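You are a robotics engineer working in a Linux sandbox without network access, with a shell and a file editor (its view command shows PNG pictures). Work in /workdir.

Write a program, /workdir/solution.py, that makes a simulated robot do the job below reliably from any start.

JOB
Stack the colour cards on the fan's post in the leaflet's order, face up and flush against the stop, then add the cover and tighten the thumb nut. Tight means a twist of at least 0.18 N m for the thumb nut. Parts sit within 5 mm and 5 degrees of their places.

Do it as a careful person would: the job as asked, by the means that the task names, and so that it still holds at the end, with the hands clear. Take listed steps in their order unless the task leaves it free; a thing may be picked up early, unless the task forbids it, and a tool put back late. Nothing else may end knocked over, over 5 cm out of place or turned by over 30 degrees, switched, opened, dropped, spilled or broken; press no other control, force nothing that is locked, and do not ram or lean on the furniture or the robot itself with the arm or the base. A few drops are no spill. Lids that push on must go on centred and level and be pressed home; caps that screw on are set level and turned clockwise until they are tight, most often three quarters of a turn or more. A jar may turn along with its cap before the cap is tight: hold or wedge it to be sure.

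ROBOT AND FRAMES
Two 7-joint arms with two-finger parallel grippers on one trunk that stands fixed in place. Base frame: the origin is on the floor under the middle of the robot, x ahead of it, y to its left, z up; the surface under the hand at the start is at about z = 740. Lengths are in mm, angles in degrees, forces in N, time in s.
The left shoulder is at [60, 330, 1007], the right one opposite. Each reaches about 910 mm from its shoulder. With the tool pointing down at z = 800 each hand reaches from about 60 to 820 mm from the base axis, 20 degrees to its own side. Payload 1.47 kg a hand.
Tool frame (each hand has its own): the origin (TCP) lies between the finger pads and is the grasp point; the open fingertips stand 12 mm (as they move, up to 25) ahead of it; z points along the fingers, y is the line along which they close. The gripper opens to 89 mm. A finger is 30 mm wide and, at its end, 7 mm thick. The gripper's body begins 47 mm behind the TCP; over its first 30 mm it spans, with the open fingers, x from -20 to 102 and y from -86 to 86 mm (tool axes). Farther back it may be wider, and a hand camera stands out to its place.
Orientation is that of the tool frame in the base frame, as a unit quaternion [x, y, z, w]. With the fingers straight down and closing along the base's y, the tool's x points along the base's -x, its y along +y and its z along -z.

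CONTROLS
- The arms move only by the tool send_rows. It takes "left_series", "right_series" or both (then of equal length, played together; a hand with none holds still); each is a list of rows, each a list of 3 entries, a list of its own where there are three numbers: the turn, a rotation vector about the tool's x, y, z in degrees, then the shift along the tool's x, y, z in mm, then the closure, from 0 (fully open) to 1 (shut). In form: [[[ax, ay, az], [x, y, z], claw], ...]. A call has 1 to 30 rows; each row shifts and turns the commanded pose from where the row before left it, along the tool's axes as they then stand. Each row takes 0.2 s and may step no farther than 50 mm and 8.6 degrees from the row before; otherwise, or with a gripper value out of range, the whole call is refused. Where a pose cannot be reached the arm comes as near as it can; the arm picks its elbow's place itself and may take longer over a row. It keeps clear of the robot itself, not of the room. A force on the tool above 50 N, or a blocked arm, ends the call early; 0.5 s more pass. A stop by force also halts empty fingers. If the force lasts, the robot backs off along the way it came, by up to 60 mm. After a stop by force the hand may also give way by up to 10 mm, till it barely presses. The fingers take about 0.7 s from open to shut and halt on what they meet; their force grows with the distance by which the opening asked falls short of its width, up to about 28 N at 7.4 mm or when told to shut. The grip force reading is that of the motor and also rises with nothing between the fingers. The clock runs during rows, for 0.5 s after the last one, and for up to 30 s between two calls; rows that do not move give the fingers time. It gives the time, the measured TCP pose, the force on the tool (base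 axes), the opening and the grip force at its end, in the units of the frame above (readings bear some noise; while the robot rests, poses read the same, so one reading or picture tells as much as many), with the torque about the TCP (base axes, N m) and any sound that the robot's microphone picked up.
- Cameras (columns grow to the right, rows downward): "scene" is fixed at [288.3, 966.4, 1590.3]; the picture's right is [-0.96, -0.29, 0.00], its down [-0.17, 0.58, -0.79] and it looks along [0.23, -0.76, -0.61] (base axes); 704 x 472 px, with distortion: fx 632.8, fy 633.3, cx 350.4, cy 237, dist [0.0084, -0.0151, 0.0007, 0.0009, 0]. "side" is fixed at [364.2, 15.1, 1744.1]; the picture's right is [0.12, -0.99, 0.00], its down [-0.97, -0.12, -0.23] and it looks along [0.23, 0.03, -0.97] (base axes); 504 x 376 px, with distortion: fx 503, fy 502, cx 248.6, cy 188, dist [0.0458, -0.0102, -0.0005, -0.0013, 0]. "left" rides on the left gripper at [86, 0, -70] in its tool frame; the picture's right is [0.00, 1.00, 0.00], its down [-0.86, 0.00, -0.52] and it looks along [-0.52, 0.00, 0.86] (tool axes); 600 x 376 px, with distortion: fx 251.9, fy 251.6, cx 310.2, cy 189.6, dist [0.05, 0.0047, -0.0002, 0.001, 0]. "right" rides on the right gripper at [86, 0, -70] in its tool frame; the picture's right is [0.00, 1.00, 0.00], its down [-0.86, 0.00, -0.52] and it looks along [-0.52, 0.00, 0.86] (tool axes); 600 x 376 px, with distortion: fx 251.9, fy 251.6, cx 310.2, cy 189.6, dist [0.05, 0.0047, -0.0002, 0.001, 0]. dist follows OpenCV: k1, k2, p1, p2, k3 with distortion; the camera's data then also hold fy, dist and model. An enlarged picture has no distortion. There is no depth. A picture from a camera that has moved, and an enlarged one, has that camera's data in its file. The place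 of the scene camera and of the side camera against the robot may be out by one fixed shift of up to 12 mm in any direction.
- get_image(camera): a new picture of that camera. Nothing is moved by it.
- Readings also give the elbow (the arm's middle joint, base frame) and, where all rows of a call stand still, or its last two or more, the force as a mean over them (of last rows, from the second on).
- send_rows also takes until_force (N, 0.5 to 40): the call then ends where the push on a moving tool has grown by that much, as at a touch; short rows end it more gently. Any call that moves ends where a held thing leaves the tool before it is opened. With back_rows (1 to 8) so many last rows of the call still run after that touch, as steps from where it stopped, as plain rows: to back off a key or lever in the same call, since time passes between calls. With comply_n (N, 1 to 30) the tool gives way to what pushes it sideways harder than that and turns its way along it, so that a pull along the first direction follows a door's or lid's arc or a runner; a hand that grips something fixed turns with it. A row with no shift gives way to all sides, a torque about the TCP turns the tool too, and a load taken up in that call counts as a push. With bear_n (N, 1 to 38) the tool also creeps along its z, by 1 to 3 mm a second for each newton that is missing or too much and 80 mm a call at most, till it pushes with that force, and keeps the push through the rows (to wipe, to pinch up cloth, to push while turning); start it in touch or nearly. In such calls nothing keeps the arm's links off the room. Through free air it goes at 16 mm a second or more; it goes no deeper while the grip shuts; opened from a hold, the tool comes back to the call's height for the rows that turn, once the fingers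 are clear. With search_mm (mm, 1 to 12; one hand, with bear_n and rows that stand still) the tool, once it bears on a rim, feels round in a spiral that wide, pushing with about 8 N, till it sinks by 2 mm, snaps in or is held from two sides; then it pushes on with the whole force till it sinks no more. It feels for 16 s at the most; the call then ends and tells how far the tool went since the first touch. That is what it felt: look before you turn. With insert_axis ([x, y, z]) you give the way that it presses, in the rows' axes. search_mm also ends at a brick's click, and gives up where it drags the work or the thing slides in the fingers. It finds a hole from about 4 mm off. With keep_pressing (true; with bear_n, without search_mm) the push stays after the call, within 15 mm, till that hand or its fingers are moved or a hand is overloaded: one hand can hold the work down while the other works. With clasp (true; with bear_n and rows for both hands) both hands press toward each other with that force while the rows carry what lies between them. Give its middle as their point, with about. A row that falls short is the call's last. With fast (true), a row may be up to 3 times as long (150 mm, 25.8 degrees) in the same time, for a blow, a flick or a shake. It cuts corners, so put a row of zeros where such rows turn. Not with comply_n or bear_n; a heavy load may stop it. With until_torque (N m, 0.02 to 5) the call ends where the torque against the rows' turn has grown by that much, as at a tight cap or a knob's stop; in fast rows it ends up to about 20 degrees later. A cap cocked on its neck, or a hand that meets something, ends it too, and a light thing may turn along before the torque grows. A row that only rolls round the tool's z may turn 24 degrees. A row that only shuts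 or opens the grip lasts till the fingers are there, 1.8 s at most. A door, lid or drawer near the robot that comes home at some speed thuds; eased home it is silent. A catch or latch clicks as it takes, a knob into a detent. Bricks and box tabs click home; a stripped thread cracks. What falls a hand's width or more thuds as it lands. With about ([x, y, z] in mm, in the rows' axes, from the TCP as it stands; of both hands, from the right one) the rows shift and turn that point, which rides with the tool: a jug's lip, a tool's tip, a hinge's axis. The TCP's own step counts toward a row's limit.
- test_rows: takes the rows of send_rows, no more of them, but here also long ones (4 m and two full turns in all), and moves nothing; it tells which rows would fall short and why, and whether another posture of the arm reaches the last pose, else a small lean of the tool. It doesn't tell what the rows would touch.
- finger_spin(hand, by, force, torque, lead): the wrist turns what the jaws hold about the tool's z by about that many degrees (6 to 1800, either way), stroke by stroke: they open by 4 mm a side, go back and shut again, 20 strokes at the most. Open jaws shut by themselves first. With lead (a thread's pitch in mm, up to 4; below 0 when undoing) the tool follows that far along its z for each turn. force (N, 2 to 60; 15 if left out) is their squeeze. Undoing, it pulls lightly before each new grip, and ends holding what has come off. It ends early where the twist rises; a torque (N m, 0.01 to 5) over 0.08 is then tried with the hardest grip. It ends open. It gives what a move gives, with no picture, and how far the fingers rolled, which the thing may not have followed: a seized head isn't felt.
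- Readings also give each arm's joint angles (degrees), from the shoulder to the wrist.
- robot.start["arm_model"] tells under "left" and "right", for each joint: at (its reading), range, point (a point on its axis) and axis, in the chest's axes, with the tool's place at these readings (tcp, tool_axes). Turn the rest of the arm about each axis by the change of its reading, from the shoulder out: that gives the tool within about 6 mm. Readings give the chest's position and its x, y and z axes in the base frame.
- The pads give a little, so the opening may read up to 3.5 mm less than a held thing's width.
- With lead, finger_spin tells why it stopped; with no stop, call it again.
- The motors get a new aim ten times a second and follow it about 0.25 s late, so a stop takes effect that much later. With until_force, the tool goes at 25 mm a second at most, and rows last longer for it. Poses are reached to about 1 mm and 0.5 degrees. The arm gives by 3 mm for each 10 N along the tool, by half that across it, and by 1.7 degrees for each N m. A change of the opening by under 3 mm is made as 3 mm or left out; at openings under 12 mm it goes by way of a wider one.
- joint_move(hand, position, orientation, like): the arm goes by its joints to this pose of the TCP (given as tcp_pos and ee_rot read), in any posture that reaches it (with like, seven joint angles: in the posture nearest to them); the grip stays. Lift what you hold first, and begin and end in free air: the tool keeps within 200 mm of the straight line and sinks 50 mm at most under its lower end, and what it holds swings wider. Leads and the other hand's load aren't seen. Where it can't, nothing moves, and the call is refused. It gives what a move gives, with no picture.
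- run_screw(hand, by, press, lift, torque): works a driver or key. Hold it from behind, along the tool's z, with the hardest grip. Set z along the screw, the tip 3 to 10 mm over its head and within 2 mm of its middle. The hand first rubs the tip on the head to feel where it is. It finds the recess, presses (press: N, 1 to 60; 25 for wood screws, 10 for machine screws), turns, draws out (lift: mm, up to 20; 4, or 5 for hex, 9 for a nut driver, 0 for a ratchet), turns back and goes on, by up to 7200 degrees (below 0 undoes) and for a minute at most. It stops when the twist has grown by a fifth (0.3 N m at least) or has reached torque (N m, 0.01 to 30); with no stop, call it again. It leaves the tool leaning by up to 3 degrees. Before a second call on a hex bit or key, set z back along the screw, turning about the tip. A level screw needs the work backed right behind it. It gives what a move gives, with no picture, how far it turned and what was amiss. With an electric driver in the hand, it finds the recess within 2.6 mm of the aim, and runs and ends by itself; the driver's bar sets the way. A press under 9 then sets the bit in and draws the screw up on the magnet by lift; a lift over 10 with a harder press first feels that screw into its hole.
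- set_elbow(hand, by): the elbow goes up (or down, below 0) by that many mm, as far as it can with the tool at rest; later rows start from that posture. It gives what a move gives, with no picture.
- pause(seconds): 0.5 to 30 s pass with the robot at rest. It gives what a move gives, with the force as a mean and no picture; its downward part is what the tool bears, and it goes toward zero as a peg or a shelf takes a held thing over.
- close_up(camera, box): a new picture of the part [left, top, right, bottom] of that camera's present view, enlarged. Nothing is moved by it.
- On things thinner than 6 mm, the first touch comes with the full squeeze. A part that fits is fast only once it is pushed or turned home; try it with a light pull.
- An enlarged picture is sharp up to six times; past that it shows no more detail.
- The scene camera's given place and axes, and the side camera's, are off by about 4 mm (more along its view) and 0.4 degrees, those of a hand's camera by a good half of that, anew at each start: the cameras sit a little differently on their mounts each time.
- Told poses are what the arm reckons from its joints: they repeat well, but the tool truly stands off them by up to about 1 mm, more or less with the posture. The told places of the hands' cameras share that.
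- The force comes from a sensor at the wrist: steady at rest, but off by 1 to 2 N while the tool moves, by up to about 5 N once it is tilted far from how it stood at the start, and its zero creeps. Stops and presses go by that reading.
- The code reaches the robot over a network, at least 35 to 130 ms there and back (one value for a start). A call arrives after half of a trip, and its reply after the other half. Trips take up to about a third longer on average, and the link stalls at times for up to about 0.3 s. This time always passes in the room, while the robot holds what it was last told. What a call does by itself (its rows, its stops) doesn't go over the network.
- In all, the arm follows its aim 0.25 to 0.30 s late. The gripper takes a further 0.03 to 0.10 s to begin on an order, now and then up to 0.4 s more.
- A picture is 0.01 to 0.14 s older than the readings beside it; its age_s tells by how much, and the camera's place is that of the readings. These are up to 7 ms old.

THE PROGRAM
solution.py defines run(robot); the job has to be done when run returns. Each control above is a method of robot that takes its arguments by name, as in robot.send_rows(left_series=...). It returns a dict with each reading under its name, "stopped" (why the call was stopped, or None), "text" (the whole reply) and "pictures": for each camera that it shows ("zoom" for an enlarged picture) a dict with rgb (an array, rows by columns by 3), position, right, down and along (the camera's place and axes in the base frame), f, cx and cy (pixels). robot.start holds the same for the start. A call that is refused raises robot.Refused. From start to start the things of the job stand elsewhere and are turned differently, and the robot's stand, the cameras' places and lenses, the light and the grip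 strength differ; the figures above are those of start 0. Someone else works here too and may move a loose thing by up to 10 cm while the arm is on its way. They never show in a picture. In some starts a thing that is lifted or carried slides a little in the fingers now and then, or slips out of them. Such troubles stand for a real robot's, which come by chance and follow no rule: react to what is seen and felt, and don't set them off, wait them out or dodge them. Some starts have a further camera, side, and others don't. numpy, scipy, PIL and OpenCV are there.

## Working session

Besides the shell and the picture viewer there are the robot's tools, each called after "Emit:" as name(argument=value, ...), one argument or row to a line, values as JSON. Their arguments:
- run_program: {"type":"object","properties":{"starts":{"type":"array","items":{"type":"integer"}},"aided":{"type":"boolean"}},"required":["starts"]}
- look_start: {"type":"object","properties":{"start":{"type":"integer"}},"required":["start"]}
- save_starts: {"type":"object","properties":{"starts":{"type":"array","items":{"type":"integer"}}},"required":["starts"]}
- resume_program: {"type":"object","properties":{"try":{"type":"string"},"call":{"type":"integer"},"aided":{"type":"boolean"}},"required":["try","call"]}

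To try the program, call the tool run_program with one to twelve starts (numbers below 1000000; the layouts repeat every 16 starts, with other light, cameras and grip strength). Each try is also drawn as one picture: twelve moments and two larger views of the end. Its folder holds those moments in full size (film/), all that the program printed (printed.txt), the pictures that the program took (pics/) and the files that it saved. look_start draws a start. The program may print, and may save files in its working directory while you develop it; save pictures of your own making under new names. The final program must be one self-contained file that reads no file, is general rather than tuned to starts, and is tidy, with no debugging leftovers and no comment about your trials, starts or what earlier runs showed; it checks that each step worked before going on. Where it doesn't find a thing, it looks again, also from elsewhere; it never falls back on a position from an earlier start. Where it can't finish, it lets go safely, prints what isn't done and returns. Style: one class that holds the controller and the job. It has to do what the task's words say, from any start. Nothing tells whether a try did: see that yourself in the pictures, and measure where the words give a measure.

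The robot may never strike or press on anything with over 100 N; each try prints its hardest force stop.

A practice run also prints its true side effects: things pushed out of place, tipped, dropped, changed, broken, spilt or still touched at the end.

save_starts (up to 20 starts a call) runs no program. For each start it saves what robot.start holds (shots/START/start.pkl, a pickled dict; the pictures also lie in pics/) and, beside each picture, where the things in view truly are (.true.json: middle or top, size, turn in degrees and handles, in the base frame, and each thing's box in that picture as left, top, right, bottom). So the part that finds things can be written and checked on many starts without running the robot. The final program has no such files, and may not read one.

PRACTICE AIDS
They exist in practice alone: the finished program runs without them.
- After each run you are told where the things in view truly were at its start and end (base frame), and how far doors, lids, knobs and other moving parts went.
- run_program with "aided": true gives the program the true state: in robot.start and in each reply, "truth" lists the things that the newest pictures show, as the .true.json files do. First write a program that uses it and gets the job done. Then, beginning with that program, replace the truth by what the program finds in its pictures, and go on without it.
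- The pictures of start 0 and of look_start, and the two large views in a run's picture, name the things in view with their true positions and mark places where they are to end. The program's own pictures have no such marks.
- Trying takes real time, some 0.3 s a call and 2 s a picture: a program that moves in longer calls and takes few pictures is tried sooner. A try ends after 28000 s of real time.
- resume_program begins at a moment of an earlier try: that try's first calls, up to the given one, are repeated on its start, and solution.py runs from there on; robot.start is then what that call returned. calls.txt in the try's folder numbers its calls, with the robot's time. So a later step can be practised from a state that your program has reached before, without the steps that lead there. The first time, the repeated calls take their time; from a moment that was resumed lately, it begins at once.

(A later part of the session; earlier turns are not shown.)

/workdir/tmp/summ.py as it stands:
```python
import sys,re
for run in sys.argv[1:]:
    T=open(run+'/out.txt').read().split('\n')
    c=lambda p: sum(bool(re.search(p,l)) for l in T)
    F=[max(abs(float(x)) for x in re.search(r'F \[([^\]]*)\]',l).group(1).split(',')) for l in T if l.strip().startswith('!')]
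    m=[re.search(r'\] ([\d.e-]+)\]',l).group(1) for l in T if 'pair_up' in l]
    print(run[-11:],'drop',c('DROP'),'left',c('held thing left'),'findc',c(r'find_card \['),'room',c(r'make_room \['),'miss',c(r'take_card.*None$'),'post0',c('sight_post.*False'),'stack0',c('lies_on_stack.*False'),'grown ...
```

Emit:
run_program(
  starts=[76,77,78,79,80,83,84,89,90,94,95,110],
)

```text
start 76: the program ran to its end; ended at 880 s after 501 calls; force stops 0; side effects: none; picture: runs/032_start76/film.png
truly, at the start (base frame, mm): blue colour card middle [504.0, -205.0, 763.0], turned -90.0 degrees; teal colour card middle [576.0, 245.0, 763.0], turned -90.0 degrees; green colour card middle [648.0, -205.0, 763.0], turned -90.0 degrees; yellow colour card middle [432.0, 245.0, 763.0], turned -90.0 degrees; orange colour card middle [648.0, 245.0, 763.0], turned -90.0 degrees; red colour card middle [576.0, -205.0, 763.0], turned -90.0 degrees; pink colour card middle [504.0, 245.0, 763.0], turned -90.0 degrees; grey colour card middle [432.0, -205.0, 763.0], turned -90.0 degrees; fan cover middle [635.0, 20.0, 763.0], turned -90.0 degrees; thumb nut middle [393.0, -20.0, 759.0], turned 128.0 degrees; fan back middle [530.0, 20.0, 779.0], turned -90.0 degrees; colour fan board middle [540.0, 20.0, 750.0], turned -90.0 degrees; leaflet middle [814.0, -41.0, 873.0], turned -90.0 degrees; grey t-shirt middle [502.0, 548.0, 781.0], its own corners (two of the hem, then the upper outer ends) [[634.0, 547.0, 743.0], [487.0, 524.0, 742.0], [599.0, 653.0, 741.0], [587.0, 482.0, 741.0]], the middle of its top edge [373.0, 573.0, 747.0], 13% lying open
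truly, at the end (base frame, mm): blue colour card middle [530.0, 20.0, 763.0], turned -90.0 degrees; teal colour card middle [530.0, 21.0, 767.0], turned -90.0 degrees; green colour card middle [530.0, 20.0, 771.0], turned -90.0 degrees; yellow colour card middle [530.0, 20.0, 775.0], turned -90.0 degrees; orange colour card middle [530.0, 21.0, 779.0], turned -90.0 degrees; red colour card middle [530.0, 21.0, 783.0], turned -90.0 degrees; pink colour card middle [530.0, 21.0, 787.0], turned -90.0 degrees; grey colour card middle [530.0, 20.0, 791.0], turned -90.0 degrees; fan cover middle [530.0, 21.0, 795.0], turned -90.0 degrees; thumb nut middle [530.0, 80.0, 804.0], turned 34.0 degrees; grey t-shirt middle [502.0, 548.0, 781.0], its own corners (two of the hem, then the upper outer ends) [[634.0, 547.0, 743.0], [487.0, 524.0, 742.0], [599.0, 653.0, 741.0], [587.0, 482.0, 741.0]], the middle of its top edge [373.0, 573.0, 747.0], 13% lying open; fan back middle [530.0, 20.0, 779.0], turned -90.0 degrees; colour fan board middle [540.0, 20.0, 750.0], turned -90.0 degrees

start 77: the program ran to its end; ended at 649 s after 396 calls; force stops 0; side effects: none; picture: runs/032_start77/film.png
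truly, at the start (base frame, mm): blue colour card middle [554.0, -205.0, 763.0], turned -90.0 degrees; teal colour card middle [626.0, 245.0, 763.0], turned -90.0 degrees; green colour card middle [698.0, -205.0, 763.0], turned -90.0 degrees; yellow colour card middle [482.0, 245.0, 763.0], turned -90.0 degrees; orange colour card middle [698.0, 245.0, 763.0], turned -90.0 degrees; red colour card middle [626.0, -205.0, 763.0], turned -90.0 degrees; pink colour card middle [554.0, 245.0, 763.0], turned -90.0 degrees; grey colour card middle [482.0, -205.0, 763.0], turned -90.0 degrees; fan cover middle [685.0, 20.0, 763.0], turned -90.0 degrees; thumb nut middle [504.0, -94.0, 759.0], turned 93.0 degrees; fan back middle [580.0, 20.0, 779.0], turned -90.0 degrees; colour fan board middle [590.0, 20.0, 750.0], turned -90.0 degrees; grey t-shirt middle [552.0, 548.0, 781.0], its own corners (two of the hem, then the upper outer ends) [[684.0, 547.0, 743.0], [537.0, 524.0, 742.0], [649.0, 653.0, 741.0], [637.0, 482.0, 741.0]], the middle of its top edge [423.0, 573.0, 747.0], 13% lying open
truly, at the end (base frame, mm): blue colour card middle [580.0, 19.0, 763.0], turned -90.0 degrees; teal colour card middle [580.0, 20.0, 767.0], turned -90.0 degrees; green colour card middle [580.0, 20.0, 771.0], turned -90.0 degrees; yellow colour card middle [580.0, 19.0, 775.0], turned -90.0 degrees; orange colour card middle [580.0, 19.0, 779.0], turned -90.0 degrees; red colour card middle [580.0, 19.0, 783.0], turned -90.0 degrees; pink colour card middle [580.0, 20.0, 787.0], turned -90.0 degrees; grey colour card middle [580.0, 20.0, 791.0], turned -90.0 degrees; fan cover middle [580.0, 20.0, 795.0], turned -90.0 degrees; thumb nut middle [580.0, 80.0, 804.0], turned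 59.0 degrees; grey t-shirt middle [552.0, 548.0, 781.0], its own corners (two of the hem, then the upper outer ends) [[684.0, 547.0, 743.0], [537.0, 524.0, 742.0], [649.0, 653.0, 741.0], [637.0, 482.0, 741.0]], the middle of its top edge [423.0, 573.0, 747.0], 13% lying open; fan back middle [580.0, 20.0, 779.0], turned -90.0 degrees

start 78: the program ran to its end; ended at 848 s after 457 calls; force stops 0; side effects: none; picture: runs/032_start78/film.png
truly, at the start (base frame, mm): blue colour card middle [604.0, -205.0, 763.0], turned -90.0 degrees; teal colour card middle [676.0, 245.0, 763.0], turned -90.0 degrees; green colour card middle [748.0, -205.0, 763.0], turned -90.0 degrees; yellow colour card middle [532.0, 245.0, 763.0], turned -90.0 degrees; orange colour card middle [748.0, 245.0, 763.0], turned -90.0 degrees; red colour card middle [676.0, -205.0, 763.0], turned -90.0 degrees; pink colour card middle [604.0, 245.0, 763.0], turned -90.0 degrees; grey colour card middle [532.0, -205.0, 763.0], turned -90.0 degrees; fan cover middle [735.0, 20.0, 763.0], turned -90.0 degrees; thumb nut middle [477.0, -13.0, 752.0], turned -100.0 degrees; fan back middle [630.0, 20.0, 779.0], turned -90.0 degrees; colour fan board middle [640.0, 20.0, 750.0], turned -90.0 degrees
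truly, at the end (base frame, mm): blue colour card middle [631.0, 20.0, 763.0], turned -90.0 degrees; teal colour card middle [631.0, 21.0, 767.0], turned -90.0 degrees; green colour card middle [631.0, 21.0, 771.0], turned -90.0 degrees; yellow colour card middle [631.0, 20.0, 775.0], turned -90.0 degrees; orange colour card middle [631.0, 20.0, 779.0], turned -90.0 degrees; red colour card middle [631.0, 20.0, 783.0], turned -90.0 degrees; pink colour card middle [631.0, 21.0, 787.0], turned -90.0 degrees; grey colour card middle [631.0, 20.0, 791.0], turned -90.0 degrees; fan cover middle [631.0, 20.0, 795.0], turned -90.0 degrees; thumb nut middle [630.0, 80.0, 804.0], turned 172.0 degrees; grey t-shirt middle [602.0, 548.0, 781.0], its own corners (two of the hem, then the upper outer ends) [[734.0, 547.0, 743.0], [587.0, 524.0, 742.0], [699.0, 653.0, 741.0], [687.0, 482.0, 741.0]], the middle of its top edge [473.0, 573.0, 747.0], 13% lying open

start 79: the program ran to its end; ended at 644 s after 370 calls; force stops 0; side effects: none; picture: runs/032_start79/film.png
truly, at the start (base frame, mm): blue colour card middle [604.0, -155.0, 763.0], turned -90.0 degrees; teal colour card middle [676.0, 295.0, 763.0], turned -90.0 degrees; green colour card middle [748.0, -155.0, 763.0], turned -90.0 degrees; yellow colour card middle [532.0, 295.0, 763.0], turned -90.0 degrees; orange colour card middle [748.0, 295.0, 763.0], turned -90.0 degrees; red colour card middle [676.0, -155.0, 763.0], turned -90.0 degrees; pink colour card middle [604.0, 295.0, 763.0], turned -90.0 degrees; grey colour card middle [532.0, -155.0, 763.0], turned -90.0 degrees; fan cover middle [735.0, 70.0, 763.0], turned -90.0 degrees; thumb nut middle [524.0, 14.0, 759.0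], turned -102.0 degrees; fan back middle [630.0, 70.0, 779.0], turned -90.0 degrees; colour fan board middle [640.0, 70.0, 750.0], turned -90.0 degrees; grey t-shirt middle [602.0, 598.0, 781.0], its own corners (two of the hem, then the upper outer ends) [[734.0, 597.0, 743.0], [587.0, 574.0, 742.0], [699.0, 703.0, 741.0], [687.0, 532.0, 741.0]], the middle of its top edge [473.0, 623.0, 747.0], 13% lying open
truly, at the end (base frame, mm): blue colour card middle [630.0, 70.0, 763.0], turned -90.0 degrees; teal colour card middle [630.0, 70.0, 767.0], turned -90.0 degrees; green colour card middle [630.0, 69.0, 771.0], turned -90.0 degrees; yellow colour card middle [630.0, 69.0, 775.0], turned -90.0 degrees; orange colour card middle [630.0, 69.0, 779.0], turned -90.0 degrees; red colour card middle [630.0, 69.0, 783.0], turned -90.0 degrees; pink colour card middle [630.0, 69.0, 787.0], turned -90.0 degrees; grey colour card middle [630.0, 69.0, 791.0], turned -90.0 degrees; fan cover middle [630.0, 69.0, 795.0], turned -90.0 degrees; thumb nut middle [630.0, 130.0, 804.0], turned -158.0 degrees; grey t-shirt middle [602.0, 598.0, 781.0], its own corners (two of the hem, then the upper outer ends) [[734.0, 597.0, 743.0], [587.0, 574.0, 742.0], [699.0, 703.0, 741.0], [687.0, 532.0, 741.0]], the middle of its top edge [473.0, 623.0, 747.0], 13% lying open

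start 80: the program ran to its end; ended at 651 s after 387 calls; force stops 0; side effects: none; picture: runs/032_start80/film.png
truly, at the start (base frame, mm): blue colour card middle [554.0, -205.0, 763.0], turned -90.0 degrees; teal colour card middle [626.0, 245.0, 763.0], turned -90.0 degrees; green colour card middle [698.0, -205.0, 763.0], turned -90.0 degrees; yellow colour card middle [482.0, 245.0, 763.0], turned -90.0 degrees; orange colour card middle [698.0, 245.0, 763.0], turned -90.0 degrees; red colour card middle [626.0, -205.0, 763.0], turned -90.0 degrees; pink colour card middle [554.0, 245.0, 763.0], turned -90.0 degrees; grey colour card middle [482.0, -205.0, 763.0], turned -90.0 degrees; fan cover middle [685.0, 20.0, 763.0], turned -90.0 degrees; thumb nut middle [512.0, 49.0, 759.0], turned -96.0 degrees; fan back middle [580.0, 20.0, 779.0], turned -90.0 degrees; colour fan board middle [590.0, 20.0, 750.0], turned -90.0 degrees
truly, at the end (base frame, mm): blue colour card middle [580.0, 20.0, 763.0], turned -90.0 degrees; teal colour card middle [580.0, 20.0, 767.0], turned -90.0 degrees; green colour card middle [580.0, 20.0, 771.0], turned -90.0 degrees; yellow colour card middle [580.0, 20.0, 775.0], turned -90.0 degrees; orange colour card middle [580.0, 20.0, 779.0], turned -90.0 degrees; red colour card middle [580.0, 20.0, 783.0], turned -90.0 degrees; pink colour card middle [580.0, 20.0, 787.0], turned -90.0 degrees; grey colour card middle [580.0, 20.0, 791.0], turned -90.0 degrees; fan cover middle [580.0, 20.0, 795.0], turned -90.0 degrees; thumb nut middle [580.0, 80.0, 804.0], turned -128.0 degrees; grey t-shirt middle [553.0, 548.0, 781.0], its own corners (two of the hem, then the upper outer ends) [[684.0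, 547.0, 743.0], [537.0, 524.0, 742.0], [650.0, 652.0, 741.0], [638.0, 481.0, 741.0]], the middle of its top edge [423.0, 573.0, 747.0], 13% lying open; fan back middle [581.0, 20.0, 779.0], turned -90.0 degrees

start 83: the program ran to its end; ended at 710 s after 406 calls; force stops 0; side effects: none; picture: runs/032_start83/film.png
truly, at the start (base frame, mm): blue colour card middle [504.0, -205.0, 763.0], turned -90.0 degrees; teal colour card middle [576.0, 245.0, 763.0], turned -90.0 degrees; green colour card middle [648.0, -205.0, 763.0], turned -90.0 degrees; yellow colour card middle [432.0, 245.0, 763.0], turned -90.0 degrees; orange colour card middle [648.0, 245.0, 763.0], turned -90.0 degrees; red colour card middle [576.0, -205.0, 763.0], turned -90.0 degrees; pink colour card middle [504.0, 245.0, 763.0], turned -90.0 degrees; grey colour card middle [432.0, -205.0, 763.0], turned -90.0 degrees; fan cover middle [635.0, 20.0, 763.0], turned -90.0 degrees; thumb nut middle [379.0, -25.0, 750.0], turned -32.0 degrees; fan back middle [530.0, 20.0, 779.0], turned -90.0 degrees; colour fan board middle [540.0, 20.0, 750.0], turned -90.0 degrees; grey t-shirt middle [503.0, 548.0, 781.0], its own corners (two of the hem, then the upper outer ends) [[634.0, 547.0, 743.0], [487.0, 524.0, 742.0], [600.0, 652.0, 741.0], [588.0, 481.0, 741.0]], the middle of its top edge [373.0, 573.0, 747.0], 13% lying open
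truly, at the end (base frame, mm): blue colour card middle [530.0, 20.0, 763.0], turned -90.0 degrees; teal colour card middle [530.0, 19.0, 767.0], turned -90.0 degrees; green colour card middle [530.0, 20.0, 771.0], turned -90.0 degrees; yellow colour card middle [530.0, 20.0, 775.0], turned -90.0 degrees; orange colour card middle [530.0, 20.0, 779.0], turned -90.0 degrees; red colour card middle [530.0, 20.0, 783.0], turned -90.0 degrees; pink colour card middle [530.0, 19.0, 787.0], turned -90.0 degrees; grey colour card middle [530.0, 19.0, 791.0], turned -90.0 degrees; fan cover middle [530.0, 19.0, 795.0], turned -90.0 degrees; thumb nut middle [530.0, 80.0, 804.0], turned 83.0 degrees; grey t-shirt middle [503.0, 548.0, 781.0], its own corners (two of the hem, then the upper outer ends) [[634.0, 547.0, 743.0], [487.0, 524.0, 742.0], [600.0, 652.0, 741.0], [588.0, 481.0, 741.0]], the middle of its top edge [373.0, 573.0, 747.0], 13% lying open; fan back middle [530.0, 20.0, 779.0], turned -90.0 degrees; colour fan board middle [540.0, 20.0, 750.0], turned -90.0 degrees

start 84: the program ran to its end; ended at 726 s after 426 calls; force stops 0; side effects: none; picture: runs/032_start84/film.png
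truly, at the start (base frame, mm): blue colour card middle [604.0, -205.0, 763.0], turned -90.0 degrees; teal colour card middle [676.0, 245.0, 763.0], turned -90.0 degrees; green colour card middle [748.0, -205.0, 763.0], turned -90.0 degrees; yellow colour card middle [532.0, 245.0, 763.0], turned -90.0 degrees; orange colour card middle [748.0, 245.0, 763.0], turned -90.0 degrees; red colour card middle [676.0, -205.0, 763.0], turned -90.0 degrees; pink colour card middle [604.0, 245.0, 763.0], turned -90.0 degrees; grey colour card middle [532.0, -205.0, 763.0], turned -90.0 degrees; fan cover middle [735.0, 20.0, 763.0], turned -90.0 degrees; thumb nut middle [564.0, -77.0, 759.0], turned 54.0 degrees; fan back middle [630.0, 20.0, 779.0], turned -90.0 degrees; colour fan board middle [640.0, 20.0, 750.0], turned -90.0 degrees
truly, at the end (base frame, mm): blue colour card middle [631.0, 21.0, 763.0], turned -89.0 degrees; teal colour card middle [631.0, 20.0, 767.0], turned -89.0 degrees; green colour card middle [631.0, 20.0, 771.0], turned -89.0 degrees; yellow colour card middle [631.0, 20.0, 775.0], turned -89.0 degrees; orange colour card middle [631.0, 20.0, 779.0], turned -89.0 degrees; red colour card middle [631.0, 20.0, 783.0], turned -89.0 degrees; pink colour card middle [631.0, 20.0, 787.0], turned -89.0 degrees; grey colour card middle [631.0, 20.0, 791.0], turned -89.0 degrees; fan cover middle [631.0, 20.0, 795.0], turned -89.0 degrees; thumb nut middle [630.0, 81.0, 804.0], turned 139.0 degrees; grey t-shirt middle [602.0, 548.0, 781.0], its own corners (two of the hem, then the upper outer ends) [[734.0, 547.0, 743.0], [587.0, 524.0, 742.0], [699.0, 653.0, 741.0], [687.0, 482.0, 741.0]], the middle of its top edge [473.0, 573.0, 747.0], 13%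 lying open

start 89: the program ran to its end; ended at 718 s after 422 calls; force stops 0; side effects: none; picture: runs/032_start89/film.png
truly, at the start (base frame, mm): blue colour card middle [554.0, -205.0, 763.0], turned -90.0 degrees; teal colour card middle [626.0, 245.0, 763.0], turned -90.0 degrees; green colour card middle [698.0, -205.0, 763.0], turned -90.0 degrees; yellow colour card middle [482.0, 245.0, 763.0], turned -90.0 degrees; orange colour card middle [698.0, 245.0, 763.0], turned -90.0 degrees; red colour card middle [626.0, -205.0, 763.0], turned -90.0 degrees; pink colour card middle [554.0, 245.0, 763.0], turned -90.0 degrees; grey colour card middle [482.0, -205.0, 763.0], turned -90.0 degrees; fan cover middle [685.0, 20.0, 763.0], turned -90.0 degrees; thumb nut middle [455.0, 39.0, 759.0], turned 159.0 degrees; fan back middle [580.0, 20.0, 779.0], turned -90.0 degrees; colour fan board middle [590.0, 20.0, 750.0], turned -90.0 degrees; grey t-shirt middle [552.0, 548.0, 781.0], its own corners (two of the hem, then the upper outer ends) [[684.0, 547.0, 743.0], [537.0, 524.0, 742.0], [649.0, 653.0, 741.0], [637.0, 482.0, 741.0]], the middle of its top edge [423.0, 573.0, 747.0], 13% lying open
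truly, at the end (base frame, mm): blue colour card middle [580.0, 21.0, 763.0], turned -90.0 degrees; teal colour card middle [580.0, 21.0, 767.0], turned -90.0 degrees; green colour card middle [580.0, 21.0, 771.0], turned -90.0 degrees; yellow colour card middle [580.0, 21.0, 775.0], turned -90.0 degrees; orange colour card middle [580.0, 21.0, 779.0], turned -90.0 degrees; red colour card middle [580.0, 21.0, 783.0], turned -90.0 degrees; pink colour card middle [580.0, 21.0, 787.0], turned -90.0 degrees; grey colour card middle [580.0, 21.0, 791.0], turned -90.0 degrees; fan cover middle [580.0, 21.0, 795.0], turned -90.0 degrees; thumb nut middle [580.0, 81.0, 804.0], turned 126.0 degrees; grey t-shirt middle [552.0, 548.0, 781.0], its own corners (two of the hem, then the upper outer ends) [[684.0, 547.0, 743.0], [537.0, 524.0, 742.0], [649.0, 653.0, 741.0], [637.0, 482.0, 741.0]], the middle of its top edge [423.0, 573.0, 747.0], 13% lying open; fan back middle [581.0, 21.0, 779.0], turned -90.0 degrees

start 90: the program ran to its end; ended at 635 s after 376 calls; force stops 0; side effects: none; picture: runs/032_start90/film.png
truly, at the start (base frame, mm): blue colour card middle [504.0, -305.0, 763.0], turned -90.0 degrees; teal colour card middle [576.0, 145.0, 763.0], turned -90.0 degrees; green colour card middle [648.0, -305.0, 763.0], turned -90.0 degrees; yellow colour card middle [432.0, 145.0, 763.0], turned -90.0 degrees; orange colour card middle [648.0, 145.0, 763.0], turned -90.0 degrees; red colour card middle [576.0, -305.0, 763.0], turned -90.0 degrees; pink colour card middle [504.0, 145.0, 763.0], turned -90.0 degrees; grey colour card middle [432.0, -305.0, 763.0], turned -90.0 degrees; fan cover middle [635.0, -80.0, 763.0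], turned -90.0 degrees; thumb nut middle [425.0, -124.0, 759.0], turned 19.0 degrees; fan back middle [530.0, -80.0, 779.0], turned -90.0 degrees; colour fan board middle [540.0, -80.0, 750.0], turned -90.0 degrees; grey t-shirt middle [502.0, 448.0, 781.0], its own corners (two of the hem, then the upper outer ends) [[634.0, 447.0, 743.0], [487.0, 424.0, 742.0], [599.0, 553.0, 741.0], [588.0, 382.0, 741.0]], the middle of its top edge [373.0, 473.0, 747.0], 13% lying open
truly, at the end (base frame, mm): blue colour card middle [530.0, -80.0, 763.0], turned -90.0 degrees; teal colour card middle [530.0, -80.0, 767.0], turned -90.0 degrees; green colour card middle [530.0, -80.0, 771.0], turned -90.0 degrees; yellow colour card middle [530.0, -80.0, 775.0], turned -90.0 degrees; orange colour card middle [530.0, -80.0, 779.0], turned -90.0 degrees; red colour card middle [530.0, -80.0, 783.0], turned -90.0 degrees; pink colour card middle [530.0, -80.0, 787.0], turned -90.0 degrees; grey colour card middle [530.0, -80.0, 791.0], turned -90.0 degrees; fan cover middle [530.0, -80.0, 795.0], turned -90.0 degrees; thumb nut middle [531.0, -20.0, 804.0], turned -13.0 degrees; grey t-shirt middle [502.0, 448.0, 781.0], its own corners (two of the hem, then the upper outer ends) [[634.0, 447.0, 743.0], [487.0, 424.0, 742.0], [599.0, 553.0, 741.0], [588.0, 382.0, 741.0]], the middle of its top edge [373.0, 473.0, 747.0], 13% lying open; fan back middle [530.0, -80.0, 779.0], turned -90.0 degrees; colour fan board middle [540.0, -80.0, 750.0], turned -90.0 degrees

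start 94: the program ran to its end; ended at 712 s after 405 calls; force stops 0; side effects: none; picture: runs/032_start94/film.png
truly, at the start (base frame, mm): blue colour card middle [604.0, -205.0, 763.0], turned -90.0 degrees; teal colour card middle [676.0, 245.0, 763.0], turned -90.0 degrees; green colour card middle [748.0, -205.0, 763.0], turned -90.0 degrees; yellow colour card middle [532.0, 245.0, 763.0], turned -90.0 degrees; orange colour card middle [748.0, 245.0, 763.0], turned -90.0 degrees; red colour card middle [676.0, -205.0, 763.0], turned -90.0 degrees; pink colour card middle [604.0, 245.0, 763.0], turned -90.0 degrees; grey colour card middle [532.0, -205.0, 763.0], turned -90.0 degrees; fan cover middle [735.0, 20.0, 763.0], turned -90.0 degrees; thumb nut middle [477.0, -13.0, 752.0], turned -100.0 degrees; fan back middle [630.0, 20.0, 779.0], turned -90.0 degrees; colour fan board middle [640.0, 20.0, 750.0], turned -90.0 degrees
truly, at the end (base frame, mm): blue colour card middle [631.0, 19.0, 763.0], turned -90.0 degrees; teal colour card middle [631.0, 20.0, 767.0], turned -90.0 degrees; green colour card middle [631.0, 20.0, 771.0], turned -90.0 degrees; yellow colour card middle [631.0, 20.0, 775.0], turned -90.0 degrees; orange colour card middle [631.0, 19.0, 779.0], turned -90.0 degrees; red colour card middle [631.0, 19.0, 783.0], turned -90.0 degrees; pink colour card middle [631.0, 19.0, 787.0], turned -90.0 degrees; grey colour card middle [631.0, 19.0, 791.0], turned -90.0 degrees; fan cover middle [631.0, 19.0, 795.0], turned -90.0 degrees; thumb nut middle [630.0, 80.0, 804.0], turned -62.0 degrees; grey t-shirt middle [602.0, 548.0, 781.0], its own corners (two of the hem, then the upper outer ends) [[734.0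, 547.0, 743.0], [587.0, 524.0, 742.0], [699.0, 653.0, 741.0], [687.0, 482.0, 741.0]], the middle of its top edge [473.0, 573.0, 747.0], 13% lying open

start 95: the program ran to its end; ended at 621 s after 362 calls; force stops 0; side effects: none; picture: runs/032_start95/film.png
truly, at the start (base frame, mm): blue colour card middle [604.0, -155.0, 763.0], turned -90.0 degrees; teal colour card middle [676.0, 295.0, 763.0], turned -90.0 degrees; green colour card middle [748.0, -155.0, 763.0], turned -90.0 degrees; yellow colour card middle [532.0, 295.0, 763.0], turned -90.0 degrees; orange colour card middle [748.0, 295.0, 763.0], turned -90.0 degrees; red colour card middle [676.0, -155.0, 763.0], turned -90.0 degrees; pink colour card middle [604.0, 295.0, 763.0], turned -90.0 degrees; grey colour card middle [532.0, -155.0, 763.0], turned -90.0 degrees; fan cover middle [735.0, 70.0, 763.0], turned -90.0 degrees; thumb nut middle [524.0, 14.0, 759.0], turned -102.0 degrees; fan back middle [630.0, 70.0, 779.0], turned -90.0 degrees; colour fan board middle [640.0, 70.0, 750.0], turned -90.0 degrees
truly, at the end (base frame, mm): blue colour card middle [629.0, 69.0, 763.0], turned -90.0 degrees; teal colour card middle [630.0, 70.0, 767.0], turned -90.0 degrees; green colour card middle [629.0, 69.0, 771.0], turned -90.0 degrees; yellow colour card middle [630.0, 69.0, 775.0], turned -90.0 degrees; orange colour card middle [630.0, 69.0, 779.0], turned -90.0 degrees; red colour card middle [629.0, 69.0, 783.0], turned -90.0 degrees; pink colour card middle [629.0, 70.0, 787.0], turned -90.0 degrees; grey colour card middle [629.0, 70.0, 791.0], turned -90.0 degrees; fan cover middle [630.0, 70.0, 795.0], turned -90.0 degrees; thumb nut middle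 [630.0, 130.0, 804.0], turned -146.0 degrees; grey t-shirt middle [603.0, 598.0, 781.0], its own corners (two of the hem, then the upper outer ends) [[734.0, 597.0, 743.0], [587.0, 574.0, 742.0], [700.0, 702.0, 741.0], [688.0, 531.0, 741.0]], the middle of its top edge [473.0, 623.0, 747.0], 13% lying open

start 110: the program ran to its end; ended at 714 s after 413 calls; force stops 0; side effects: none; picture: runs/032_start110/film.png
truly, at the start (base frame, mm): blue colour card middle [604.0, -205.0, 763.0], turned -90.0 degrees; teal colour card middle [676.0, 245.0, 763.0], turned -90.0 degrees; green colour card middle [748.0, -205.0, 763.0], turned -90.0 degrees; yellow colour card middle [532.0, 245.0, 763.0], turned -90.0 degrees; orange colour card middle [748.0, 245.0, 763.0], turned -90.0 degrees; red colour card middle [676.0, -205.0, 763.0], turned -90.0 degrees; pink colour card middle [604.0, 245.0, 763.0], turned -90.0 degrees; grey colour card middle [532.0, -205.0, 763.0], turned -90.0 degrees; fan cover middle [735.0, 20.0, 763.0], turned -90.0 degrees; thumb nut middle [477.0, -13.0, 752.0], turned -100.0 degrees; fan back middle [630.0, 20.0, 779.0], turned -90.0 degrees; colour fan board middle [640.0, 20.0, 750.0], turned -90.0 degrees
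truly, at the end (base frame, mm): blue colour card middle [630.0, 20.0, 763.0], turned -89.0 degrees; teal colour card middle [630.0, 20.0, 767.0], turned -90.0 degrees; green colour card middle [630.0, 20.0, 771.0], turned -90.0 degrees; yellow colour card middle [630.0, 20.0, 775.0], turned -90.0 degrees; orange colour card middle [630.0, 20.0, 779.0], turned -90.0 degrees; red colour card middle [630.0, 20.0, 783.0], turned -90.0 degrees; pink colour card middle [630.0, 20.0, 787.0], turned -90.0 degrees; grey colour card middle [630.0, 20.0, 791.0], turned -90.0 degrees; fan cover middle [630.0, 20.0, 795.0], turned -90.0 degrees; thumb nut middle [630.0, 80.0, 804.0], turned -52.0 degrees; grey t-shirt middle [602.0, 548.0, 781.0], its own corners (two of the hem, then the upper outer ends) [[734.0, 547.0, 743.0], [587.0, 524.0, 742.0], [699.0, 653.0, 741.0], [687.0, 482.0, 741.0]], the middle of its top edge [473.0, 573.0, 747.0], 13% lying open
```

```bash
cd /workdir && python3 tmp/summ.py runs/032_*; cat runs/032_*/printed.txt | head; grep -h -B1 "measure_fan" runs/032_*/out.txt | grep best_fit | sed 's/.*> s//; s/[][]//g; s/v//' | awk '{printf "%s/%s | ", $1,$2}'; echo; for s in 76 78; do echo == $s; grep -v "^ *#\|^ *\.\|^ *!" runs/032_start$s/out.txt | sed -n '/^stack_cards -> /,$p' | cut -c1-170; done
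```

```text
32_start110 drop 0 left 0 findc 0 room 0 miss 0 post0 0 stack0 0 grown 0 fan0 0 nutf 2 nut0 0 cen0 0 pinch 4 block 0 short 0 sheets 2 margin ['0.0194'] Fmax 2.1
032_start76 drop 0 left 1 findc 0 room 0 miss 0 post0 0 stack0 0 grown 0 fan0 0 nutf 3 nut0 1 cen0 0 pinch 4 block 0 short 0 sheets 2 margin ['0.0196'] Fmax 3.6
032_start77 drop 0 left 0 findc 0 room 0 miss 0 post0 0 stack0 0 grown 0 fan0 0 nutf 1 nut0 0 cen0 0 pinch 4 block 0 short 0 sheets 2 margin ['0.0176'] Fmax 0.6
032_start78 drop 0 left 1 findc 0 room 0 miss 0 post0 0 stack0 0 grown 0 fan0 0 nutf 5 nut0 0 cen0 0 pinch 4 block 0 short 0 sheets 2 margin ['0.0196'] Fmax 0.9
032_start79 drop 0 left 0 findc 0 room 0 miss 0 post0 0 stack0 0 grown 0 fan0 0 nutf 1 nut0 0 cen0 0 pinch 4 block 0 short 0 sheets 2 margin ['0.0184'] Fmax 1.2
032_start80 drop 0 left 0 findc 0 room 0 miss 0 post0 0 stack0 0 grown 0 fan0 0 nutf 1 nut0 0 cen0 0 pinch 4 block 0 short 0 sheets 2 margin ['0.0133'] Fmax 0.9
032_start83 drop 0 left 0 findc 0 room 0 miss 0 post0 0 stack0 0 grown 0 fan0 0 nutf 2 nut0 0 cen0 0 pinch 4 block 0 short 0 sheets 2 margin ['0.0163'] Fmax 1.1
032_start84 drop 0 left 1 findc 0 room 0 miss 0 post0 0 stack0 0 grown 0 fan0 0 nutf 3 nut0 0 cen0 0 pinch 4 block 0 short 0 sheets 2 margin ['0.0196'] Fmax 1.0
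032_start89 drop 0 left 0 findc 0 room 0 miss 0 post0 0 stack0 0 grown 0 fan0 0 nutf 2 nut0 0 cen0 1 pinch 6 block 0 short 0 sheets 2 margin ['0.0182'] Fmax 0.9
032_start90 drop 0 left 0 findc 0 room 0 miss 0 post0 0 stack0 0 grown 0 fan0 0 nutf 1 nut0 0 cen0 0 pinch 4 block 0 short 0 sheets 2 margin ['0.0206'] Fmax 0.9
032_start94 drop 0 left 0 findc 0 room 0 miss 0 post0 0 stack0 0 grown 0 fan0 0 nutf 2 nut0 0 cen0 0 pinch 4 block 0 short 0 sheets 2 margin ['0.0206'] Fmax 1.6
032_start95 drop 0 left 0 findc 0 room 0 miss 0 post0 0 stack0 0 grown 0 fan0 0 nutf 1 nut0 0 cen0 0 pinch 4 block 0 short 0 sheets 2 margin ['0.0175'] Fmax 0.9
1.00/1. | 0.97/0.99 | 0.98/1. | 0.97/0.95 | 1.00/1. | 0.99/0.98 | 0.96/0.94 | 0.97/0.99 | 0.94/0.91 | 0.96/0.96 | 0.99/0.98 | 0.98/0.96 | 0.96/0.95 | 0.92/0.96 | 0.93/0.93 | 0.96/0.97 | 0.96/0.98 | 0.95/0.96 | 0.97/0.99 | 0.96/0.94 | 0.96/0.94 | 0.97/0.96 | 1.00/1. | 1.00/1. | 0.98/1. | 0.98/0.99 | 0.96/1. | 0.97/0.96 | 0.98/0.97 | 0.98/1. | 0.92/0.93 | 0.90/0.93 | 0.90/0.9 | 0.95/0.92 | 0.99/0.99 | 0.96/0.97 | 
== 76
stack_cards -> None
@@ stack_cards calls=318
fetch_nut [] t=410
 find_nut [0] t=410
  spot_nut[right pic [450.2   -9.56]] -> True
  nut_grip[0] -> [left <394.2 -21.1 778.8 h89.8 t180.0>]
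  measure_nut[left <394.2 -21.1 778.8 h89.8 t180.0>] -> True nut<393.0 -20.5 760.3 h-60.1 t0.1> gap -44.8
 find_nut -> None nut<393.0 -20.5 760.3 h-60.1 t0.1> gap -44.8
 nut_grip[0] -> [left <393.0 -20.5 779.5 h89.8 t180.0>]
 take_nut[left <393.0 -20.5 779.5 h89.8 t180.0>] -> <0.6 0.2 19.1 h149.6 t179.8>
 start_nut [left <0.6 0.2 19.1 h149.6 t179.8>] t=444
  nut_in_hand[left <0.6 0.2 19.1 h149.6 t179.8>] -> None
 start_nut -> False nut<393.0 -20.5 760.3 h-60.1 t0.1> gap -44.8
 find_nut [1] t=446
  spot_nut[left pic [393.    29.46]] -> False
  spot_nut[left pic [530.47  90.18]] -> False
  spot_nut[right pic [ 530.47 -129.82]] -> False
  spot_nut[left pic [530.47 300.18]] -> False
  spot_nut[left pic [400.47  90.18]] -> False
  spot_nut[left pic [393.    29.46]] -> True
  nut_grip[1] -> [left <520.5 54.1 778.6 h90.7 t180.0>]
  measure_nut[left <520.5 54.1 778.6 h90.7 t180.0>] -> False nut<520.5 47.1 760.4 h-89.4 t66.6> gap -44.7
  spot_nut[left pic [530.47  90.18]] -> False
  spot_nut[right pic [ 530.47 -129.82]] -> False
  spot_nut[left pic [530.47 300.18]] -> False
  spot_nut[left pic [400.47  90.18]] -> True
  nut_grip[1] -> [left <551.4 38.5 824.6 h6.8 t180.0>]
  measure_nut[left <551.4 38.5 824.6 h6.8 t180.0>] -> True nut<544.3 36.4 807.7 h-83.1 t90.5> gap 2.6
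 find_nut -> None nut<544.3 36.4 807.7 h-83.1 t90.5> gap 2.6
 nut_grip[1] -> [left <551.3 37.3 825.9 h6.9 t180.0>]
 take_nut[left <551.3 37.3 825.9 h6.9 t180.0>] -> <-7.1 0.4 18.7 h90.1 t89.5>
 lay_nut [left <-7.1 0.4 18.7 h90.1 t89.5>] t=617
 lay_nut -> None nut<445.4 21.1 763.0 h-135.0 t0.0> gap -42.1
 find_nut [2] t=626
  spot_nut[left pic [445.4   71.08]] -> True
  nut_grip[2] -> [left <440.6 25.3 778.1 h89.8 t180.0>]
  measure_nut[left <440.6 25.3 778.1 h89.8 t180.0>] -> True nut<440.2 26.4 760.6 h-150.2 t0.2> gap -44.5
 find_nut -> None nut<440.2 26.4 760.6 h-150.2 t0.2> gap -44.5
 nut_grip[2] -> [left <440.2 26.4 779.8 h89.8 t180.0>]
 take_nut[left <440.2 26.4 779.8 h89.8 t180.0>] -> <0.1 -0.4 19.7 h-119.6 t179.8>
 start_nut [left <0.1 -0.4 19.7 h-119.6 t179.8>] t=665
  nut_in_hand[left <0.1 -0.4 19.7 h-119.6 t179.8>] -> <0.2 -0.1 20.3 h-119.6 t179.8>
  sight_post[left] -> True fan<530.7 80.2 760.6 h89.8 t0.0>
 start_nut -> True nut<529.9 80.8 810.2 h137.7 t0.1> gap 5.1
fetch_nut -> None
@@ fetch_nut calls=447
square_stack [] t=677
 pinch[-50 -0.5 43] -> 43.1
 pinch[-124 3.5 44] -> 47.1
square_stack -> None
@@ square_stack calls=464
tighten_nut [] t=703
 centre_on_nut[right] -> True nut<531.0 80.9 810.4 h137.7 t0.1> gap 5.3
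 spin 771.7 None 1120.0 7 [529.2, 80.1, 827.3] [0.7, 0.2, 0.1]
 centre_on_nut[right] -> True nut<530.0 80.0 806.7 h137.7 t0.2> gap 1.6
 spin 835.9 None 910.0 6 [529.5, 80.4, 823.3] [0.3, -0.1, 0.6]
 centre_on_nut[right] -> True nut<530.0 80.0 804.9 h137.7 t0.3> gap -0.2
 spin 862.5 the twist at the wrist rose to the torque asked for 85.0 3 [529.9, 80.5, 824.6] [0.6, 0.0, 0.1]
 centre_on_nut[right] -> True nut<530.1 80.0 804.9 h137.7 t0.3> gap -0.2
 resists[right] -> True
tighten_nut -> True
END t=880 calls=501 cpu=148
== 78
stack_cards -> None
@@ stack_cards calls=300
fetch_nut [] t=407
 find_nut [0] t=407
  spot_nut[right pic [551.63 -10.86]] -> True
  nut_grip[0] -> [left <470.2 -11.8 773.8 h170.0 t180.0>]
  measure_nut[left <470.2 -11.8 773.8 h170.0 t180.0>] -> True nut<474.8 -12.8 752.1 h80.7 t90.4> gap -53.0
 find_nut -> None nut<474.8 -12.8 752.1 h80.7 t90.4> gap -53.0
 nut_grip[0] -> [left <467.9 -11.6 770.4 h170.7 t180.0>]
 take_nut[left <467.9 -11.6 770.4 h170.7 t180.0>] -> <-7.1 -0.6 18.4 h90.3 t89.4>
 lay_nut [left <-7.1 -0.6 18.4 h90.3 t89.4>] t=442
 lay_nut -> None nut<547.2 18.3 764.5 h-134.9 t0.0> gap -40.6
 find_nut [1] t=453
  spot_nut[left pic [547.17  68.3 ]] -> True
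  nut_grip[1] -> [left <537.4 26.5 779.7 h90.1 t180.0>]
  measure_nut[left <537.4 26.5 779.7 h90.1 t180.0>] -> True nut<537.4 26.7 760.1 h60.0 t0.7> gap -45.0
 find_nut -> None nut<537.4 26.7 760.1 h60.0 t0.7> gap -45.0
 nut_grip[1] -> [left <537.4 26.7 779.3 h90.1 t180.0>]
 take_nut[left <537.4 26.7 779.3 h90.1 t180.0>] -> <0.4 -0.1 18.6 h30.0 t179.2>
 start_nut [left <0.4 -0.1 18.6 h30.0 t179.2>] t=495
  nut_in_hand[left <0.4 -0.1 18.6 h30.0 t179.2>] -> None
 start_nut -> False nut<537.4 26.7 760.1 h60.0 t0.7> gap -45.0
 find_nut [2] t=496
  spot_nut[left pic [537.41  76.71]] -> True
  nut_grip[2] -> [left <566.8 1.2 781.7 h120.1 t160.0>]
  measure_nut[left <566.8 1.2 781.7 h120.1 t160.0>] -> True nut<570.9 -6.2 757.0 h120.0 t179.8> gap -48.1
 find_nut -> None nut<570.9 -6.2 757.0 h120.0 t179.8> gap -48.1
 nut_grip[2] -> [left <562.7 -4.1 780.3 h165.1 t160.0>]
 measure_nut[left <562.7 -4.1 780.3 h165.1 t160.0>] -> True nut<571.0 -6.3 756.5 h-90.0 t179.7> gap -48.6
 nut_grip[2 [left]] -> [left <562.8 -4.1 779.8 h165.1 t160.0>]
 take_nut[left <562.8 -4.1 779.8 h165.1 t160.0>] -> <0.6 0.2 25.7 h-104.2 t19.9>
 lay_nut [left <0.6 0.2 25.7 h-104.2 t19.9>] t=539
 lay_nut -> None nut<546.8 18.8 765.9 h46.2 t0.0> gap -39.2
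 find_nut [3] t=552
  spot_nut[left pic [546.79  68.79]] -> True
  nut_grip[3] -> [left <540.1 24.6 782.5 h-44.9 t180.0>]
  measure_nut[left <540.1 24.6 782.5 h-44.9 t180.0>] -> True nut<544.4 19.5 764.0 h45.0 t90.3> gap -41.1
 find_nut -> None nut<544.4 19.5 764.0 h45.0 t90.3> gap -41.1
 nut_grip[3] -> [left <539.5 24.4 782.2 h-45.0 t180.0>]
 take_nut[left <539.5 24.4 782.2 h-45.0 t180.0>] -> <7.2 0.7 18.8 h-89.8 t89.8>
 lay_nut [left <7.2 0.7 18.8 h-89.8 t89.8>] t=588
 lay_nut -> None nut<546.9 18.9 772.9 h44.7 t0.0> gap -32.2
 find_nut [4] t=596
  spot_nut[left pic [546.87  68.92]] -> True
  nut_grip[4] -> [left <541.1 24.6 779.8 h90.1 t180.0>]
  measure_nut[left <541.1 24.6 779.8 h90.1 t180.0>] -> True nut<541.1 25.1 760.5 h-0.0 t0.1> gap -44.6
 find_nut -> None nut<541.1 25.1 760.5 h-0.0 t0.1> gap -44.6
 nut_grip[4] -> [left <541.1 25.1 779.7 h90.1 t180.0>]
 take_nut[left <541.1 25.1 779.7 h90.1 t180.0>] -> <-0.3 -0.1 19.7 h90.1 t179.6>
 start_nut [left <-0.3 -0.1 19.7 h90.1 t179.6>] t=632
  nut_in_hand[left <-0.3 -0.1 19.7 h90.1 t179.6>] -> <-0.4 -0.3 20.1 h90.1 t179.0>
  sight_post[left] -> True fan<629.9 80.2 760.6 h90.1 t0.0>
 start_nut -> True nut<630.8 80.7 810.3 h-72.0 t1.0> gap 5.2
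fetch_nut -> None
@@ fetch_nut calls=406
square_stack [] t=642
 pinch[-50 -0.5 43] -> 43.2
 pinch[-124 3.5 44] -> 47.5
square_stack -> None
@@ square_stack calls=422
tighten_nut [] t=669
 centre_on_nut[right] -> True nut<631.3 80.3 811.4 h-72.0 t0.1> gap 6.3
 spin 740.1 None 1120.0 7 [629.7, 80.3, 827.8] [-0.3, -0.2, -0.6]
 centre_on_nut[right] -> True nut<630.0 79.8 807.9 h-72.0 t0.0> gap 2.8
 spin 805.8 None 900.0 6 [631.2, 79.2, 824.9] [-0.3, 0.0, -0.7]
 centre_on_nut[right] -> True nut<630.6 78.8 805.8 h-72.0 t0.3> gap 0.7
 spin 834.6 the twist at the wrist rose to the torque asked for 84.0 3 [631.1, 79.4, 824.9] [-0.1, 0.0, -0.6]
 centre_on_nut[right] -> True nut<631.0 79.1 805.7 h-72.0 t0.3> gap 0.6
 resists[right] -> True
tighten_nut -> True
END t=848 calls=457 cpu=90
```

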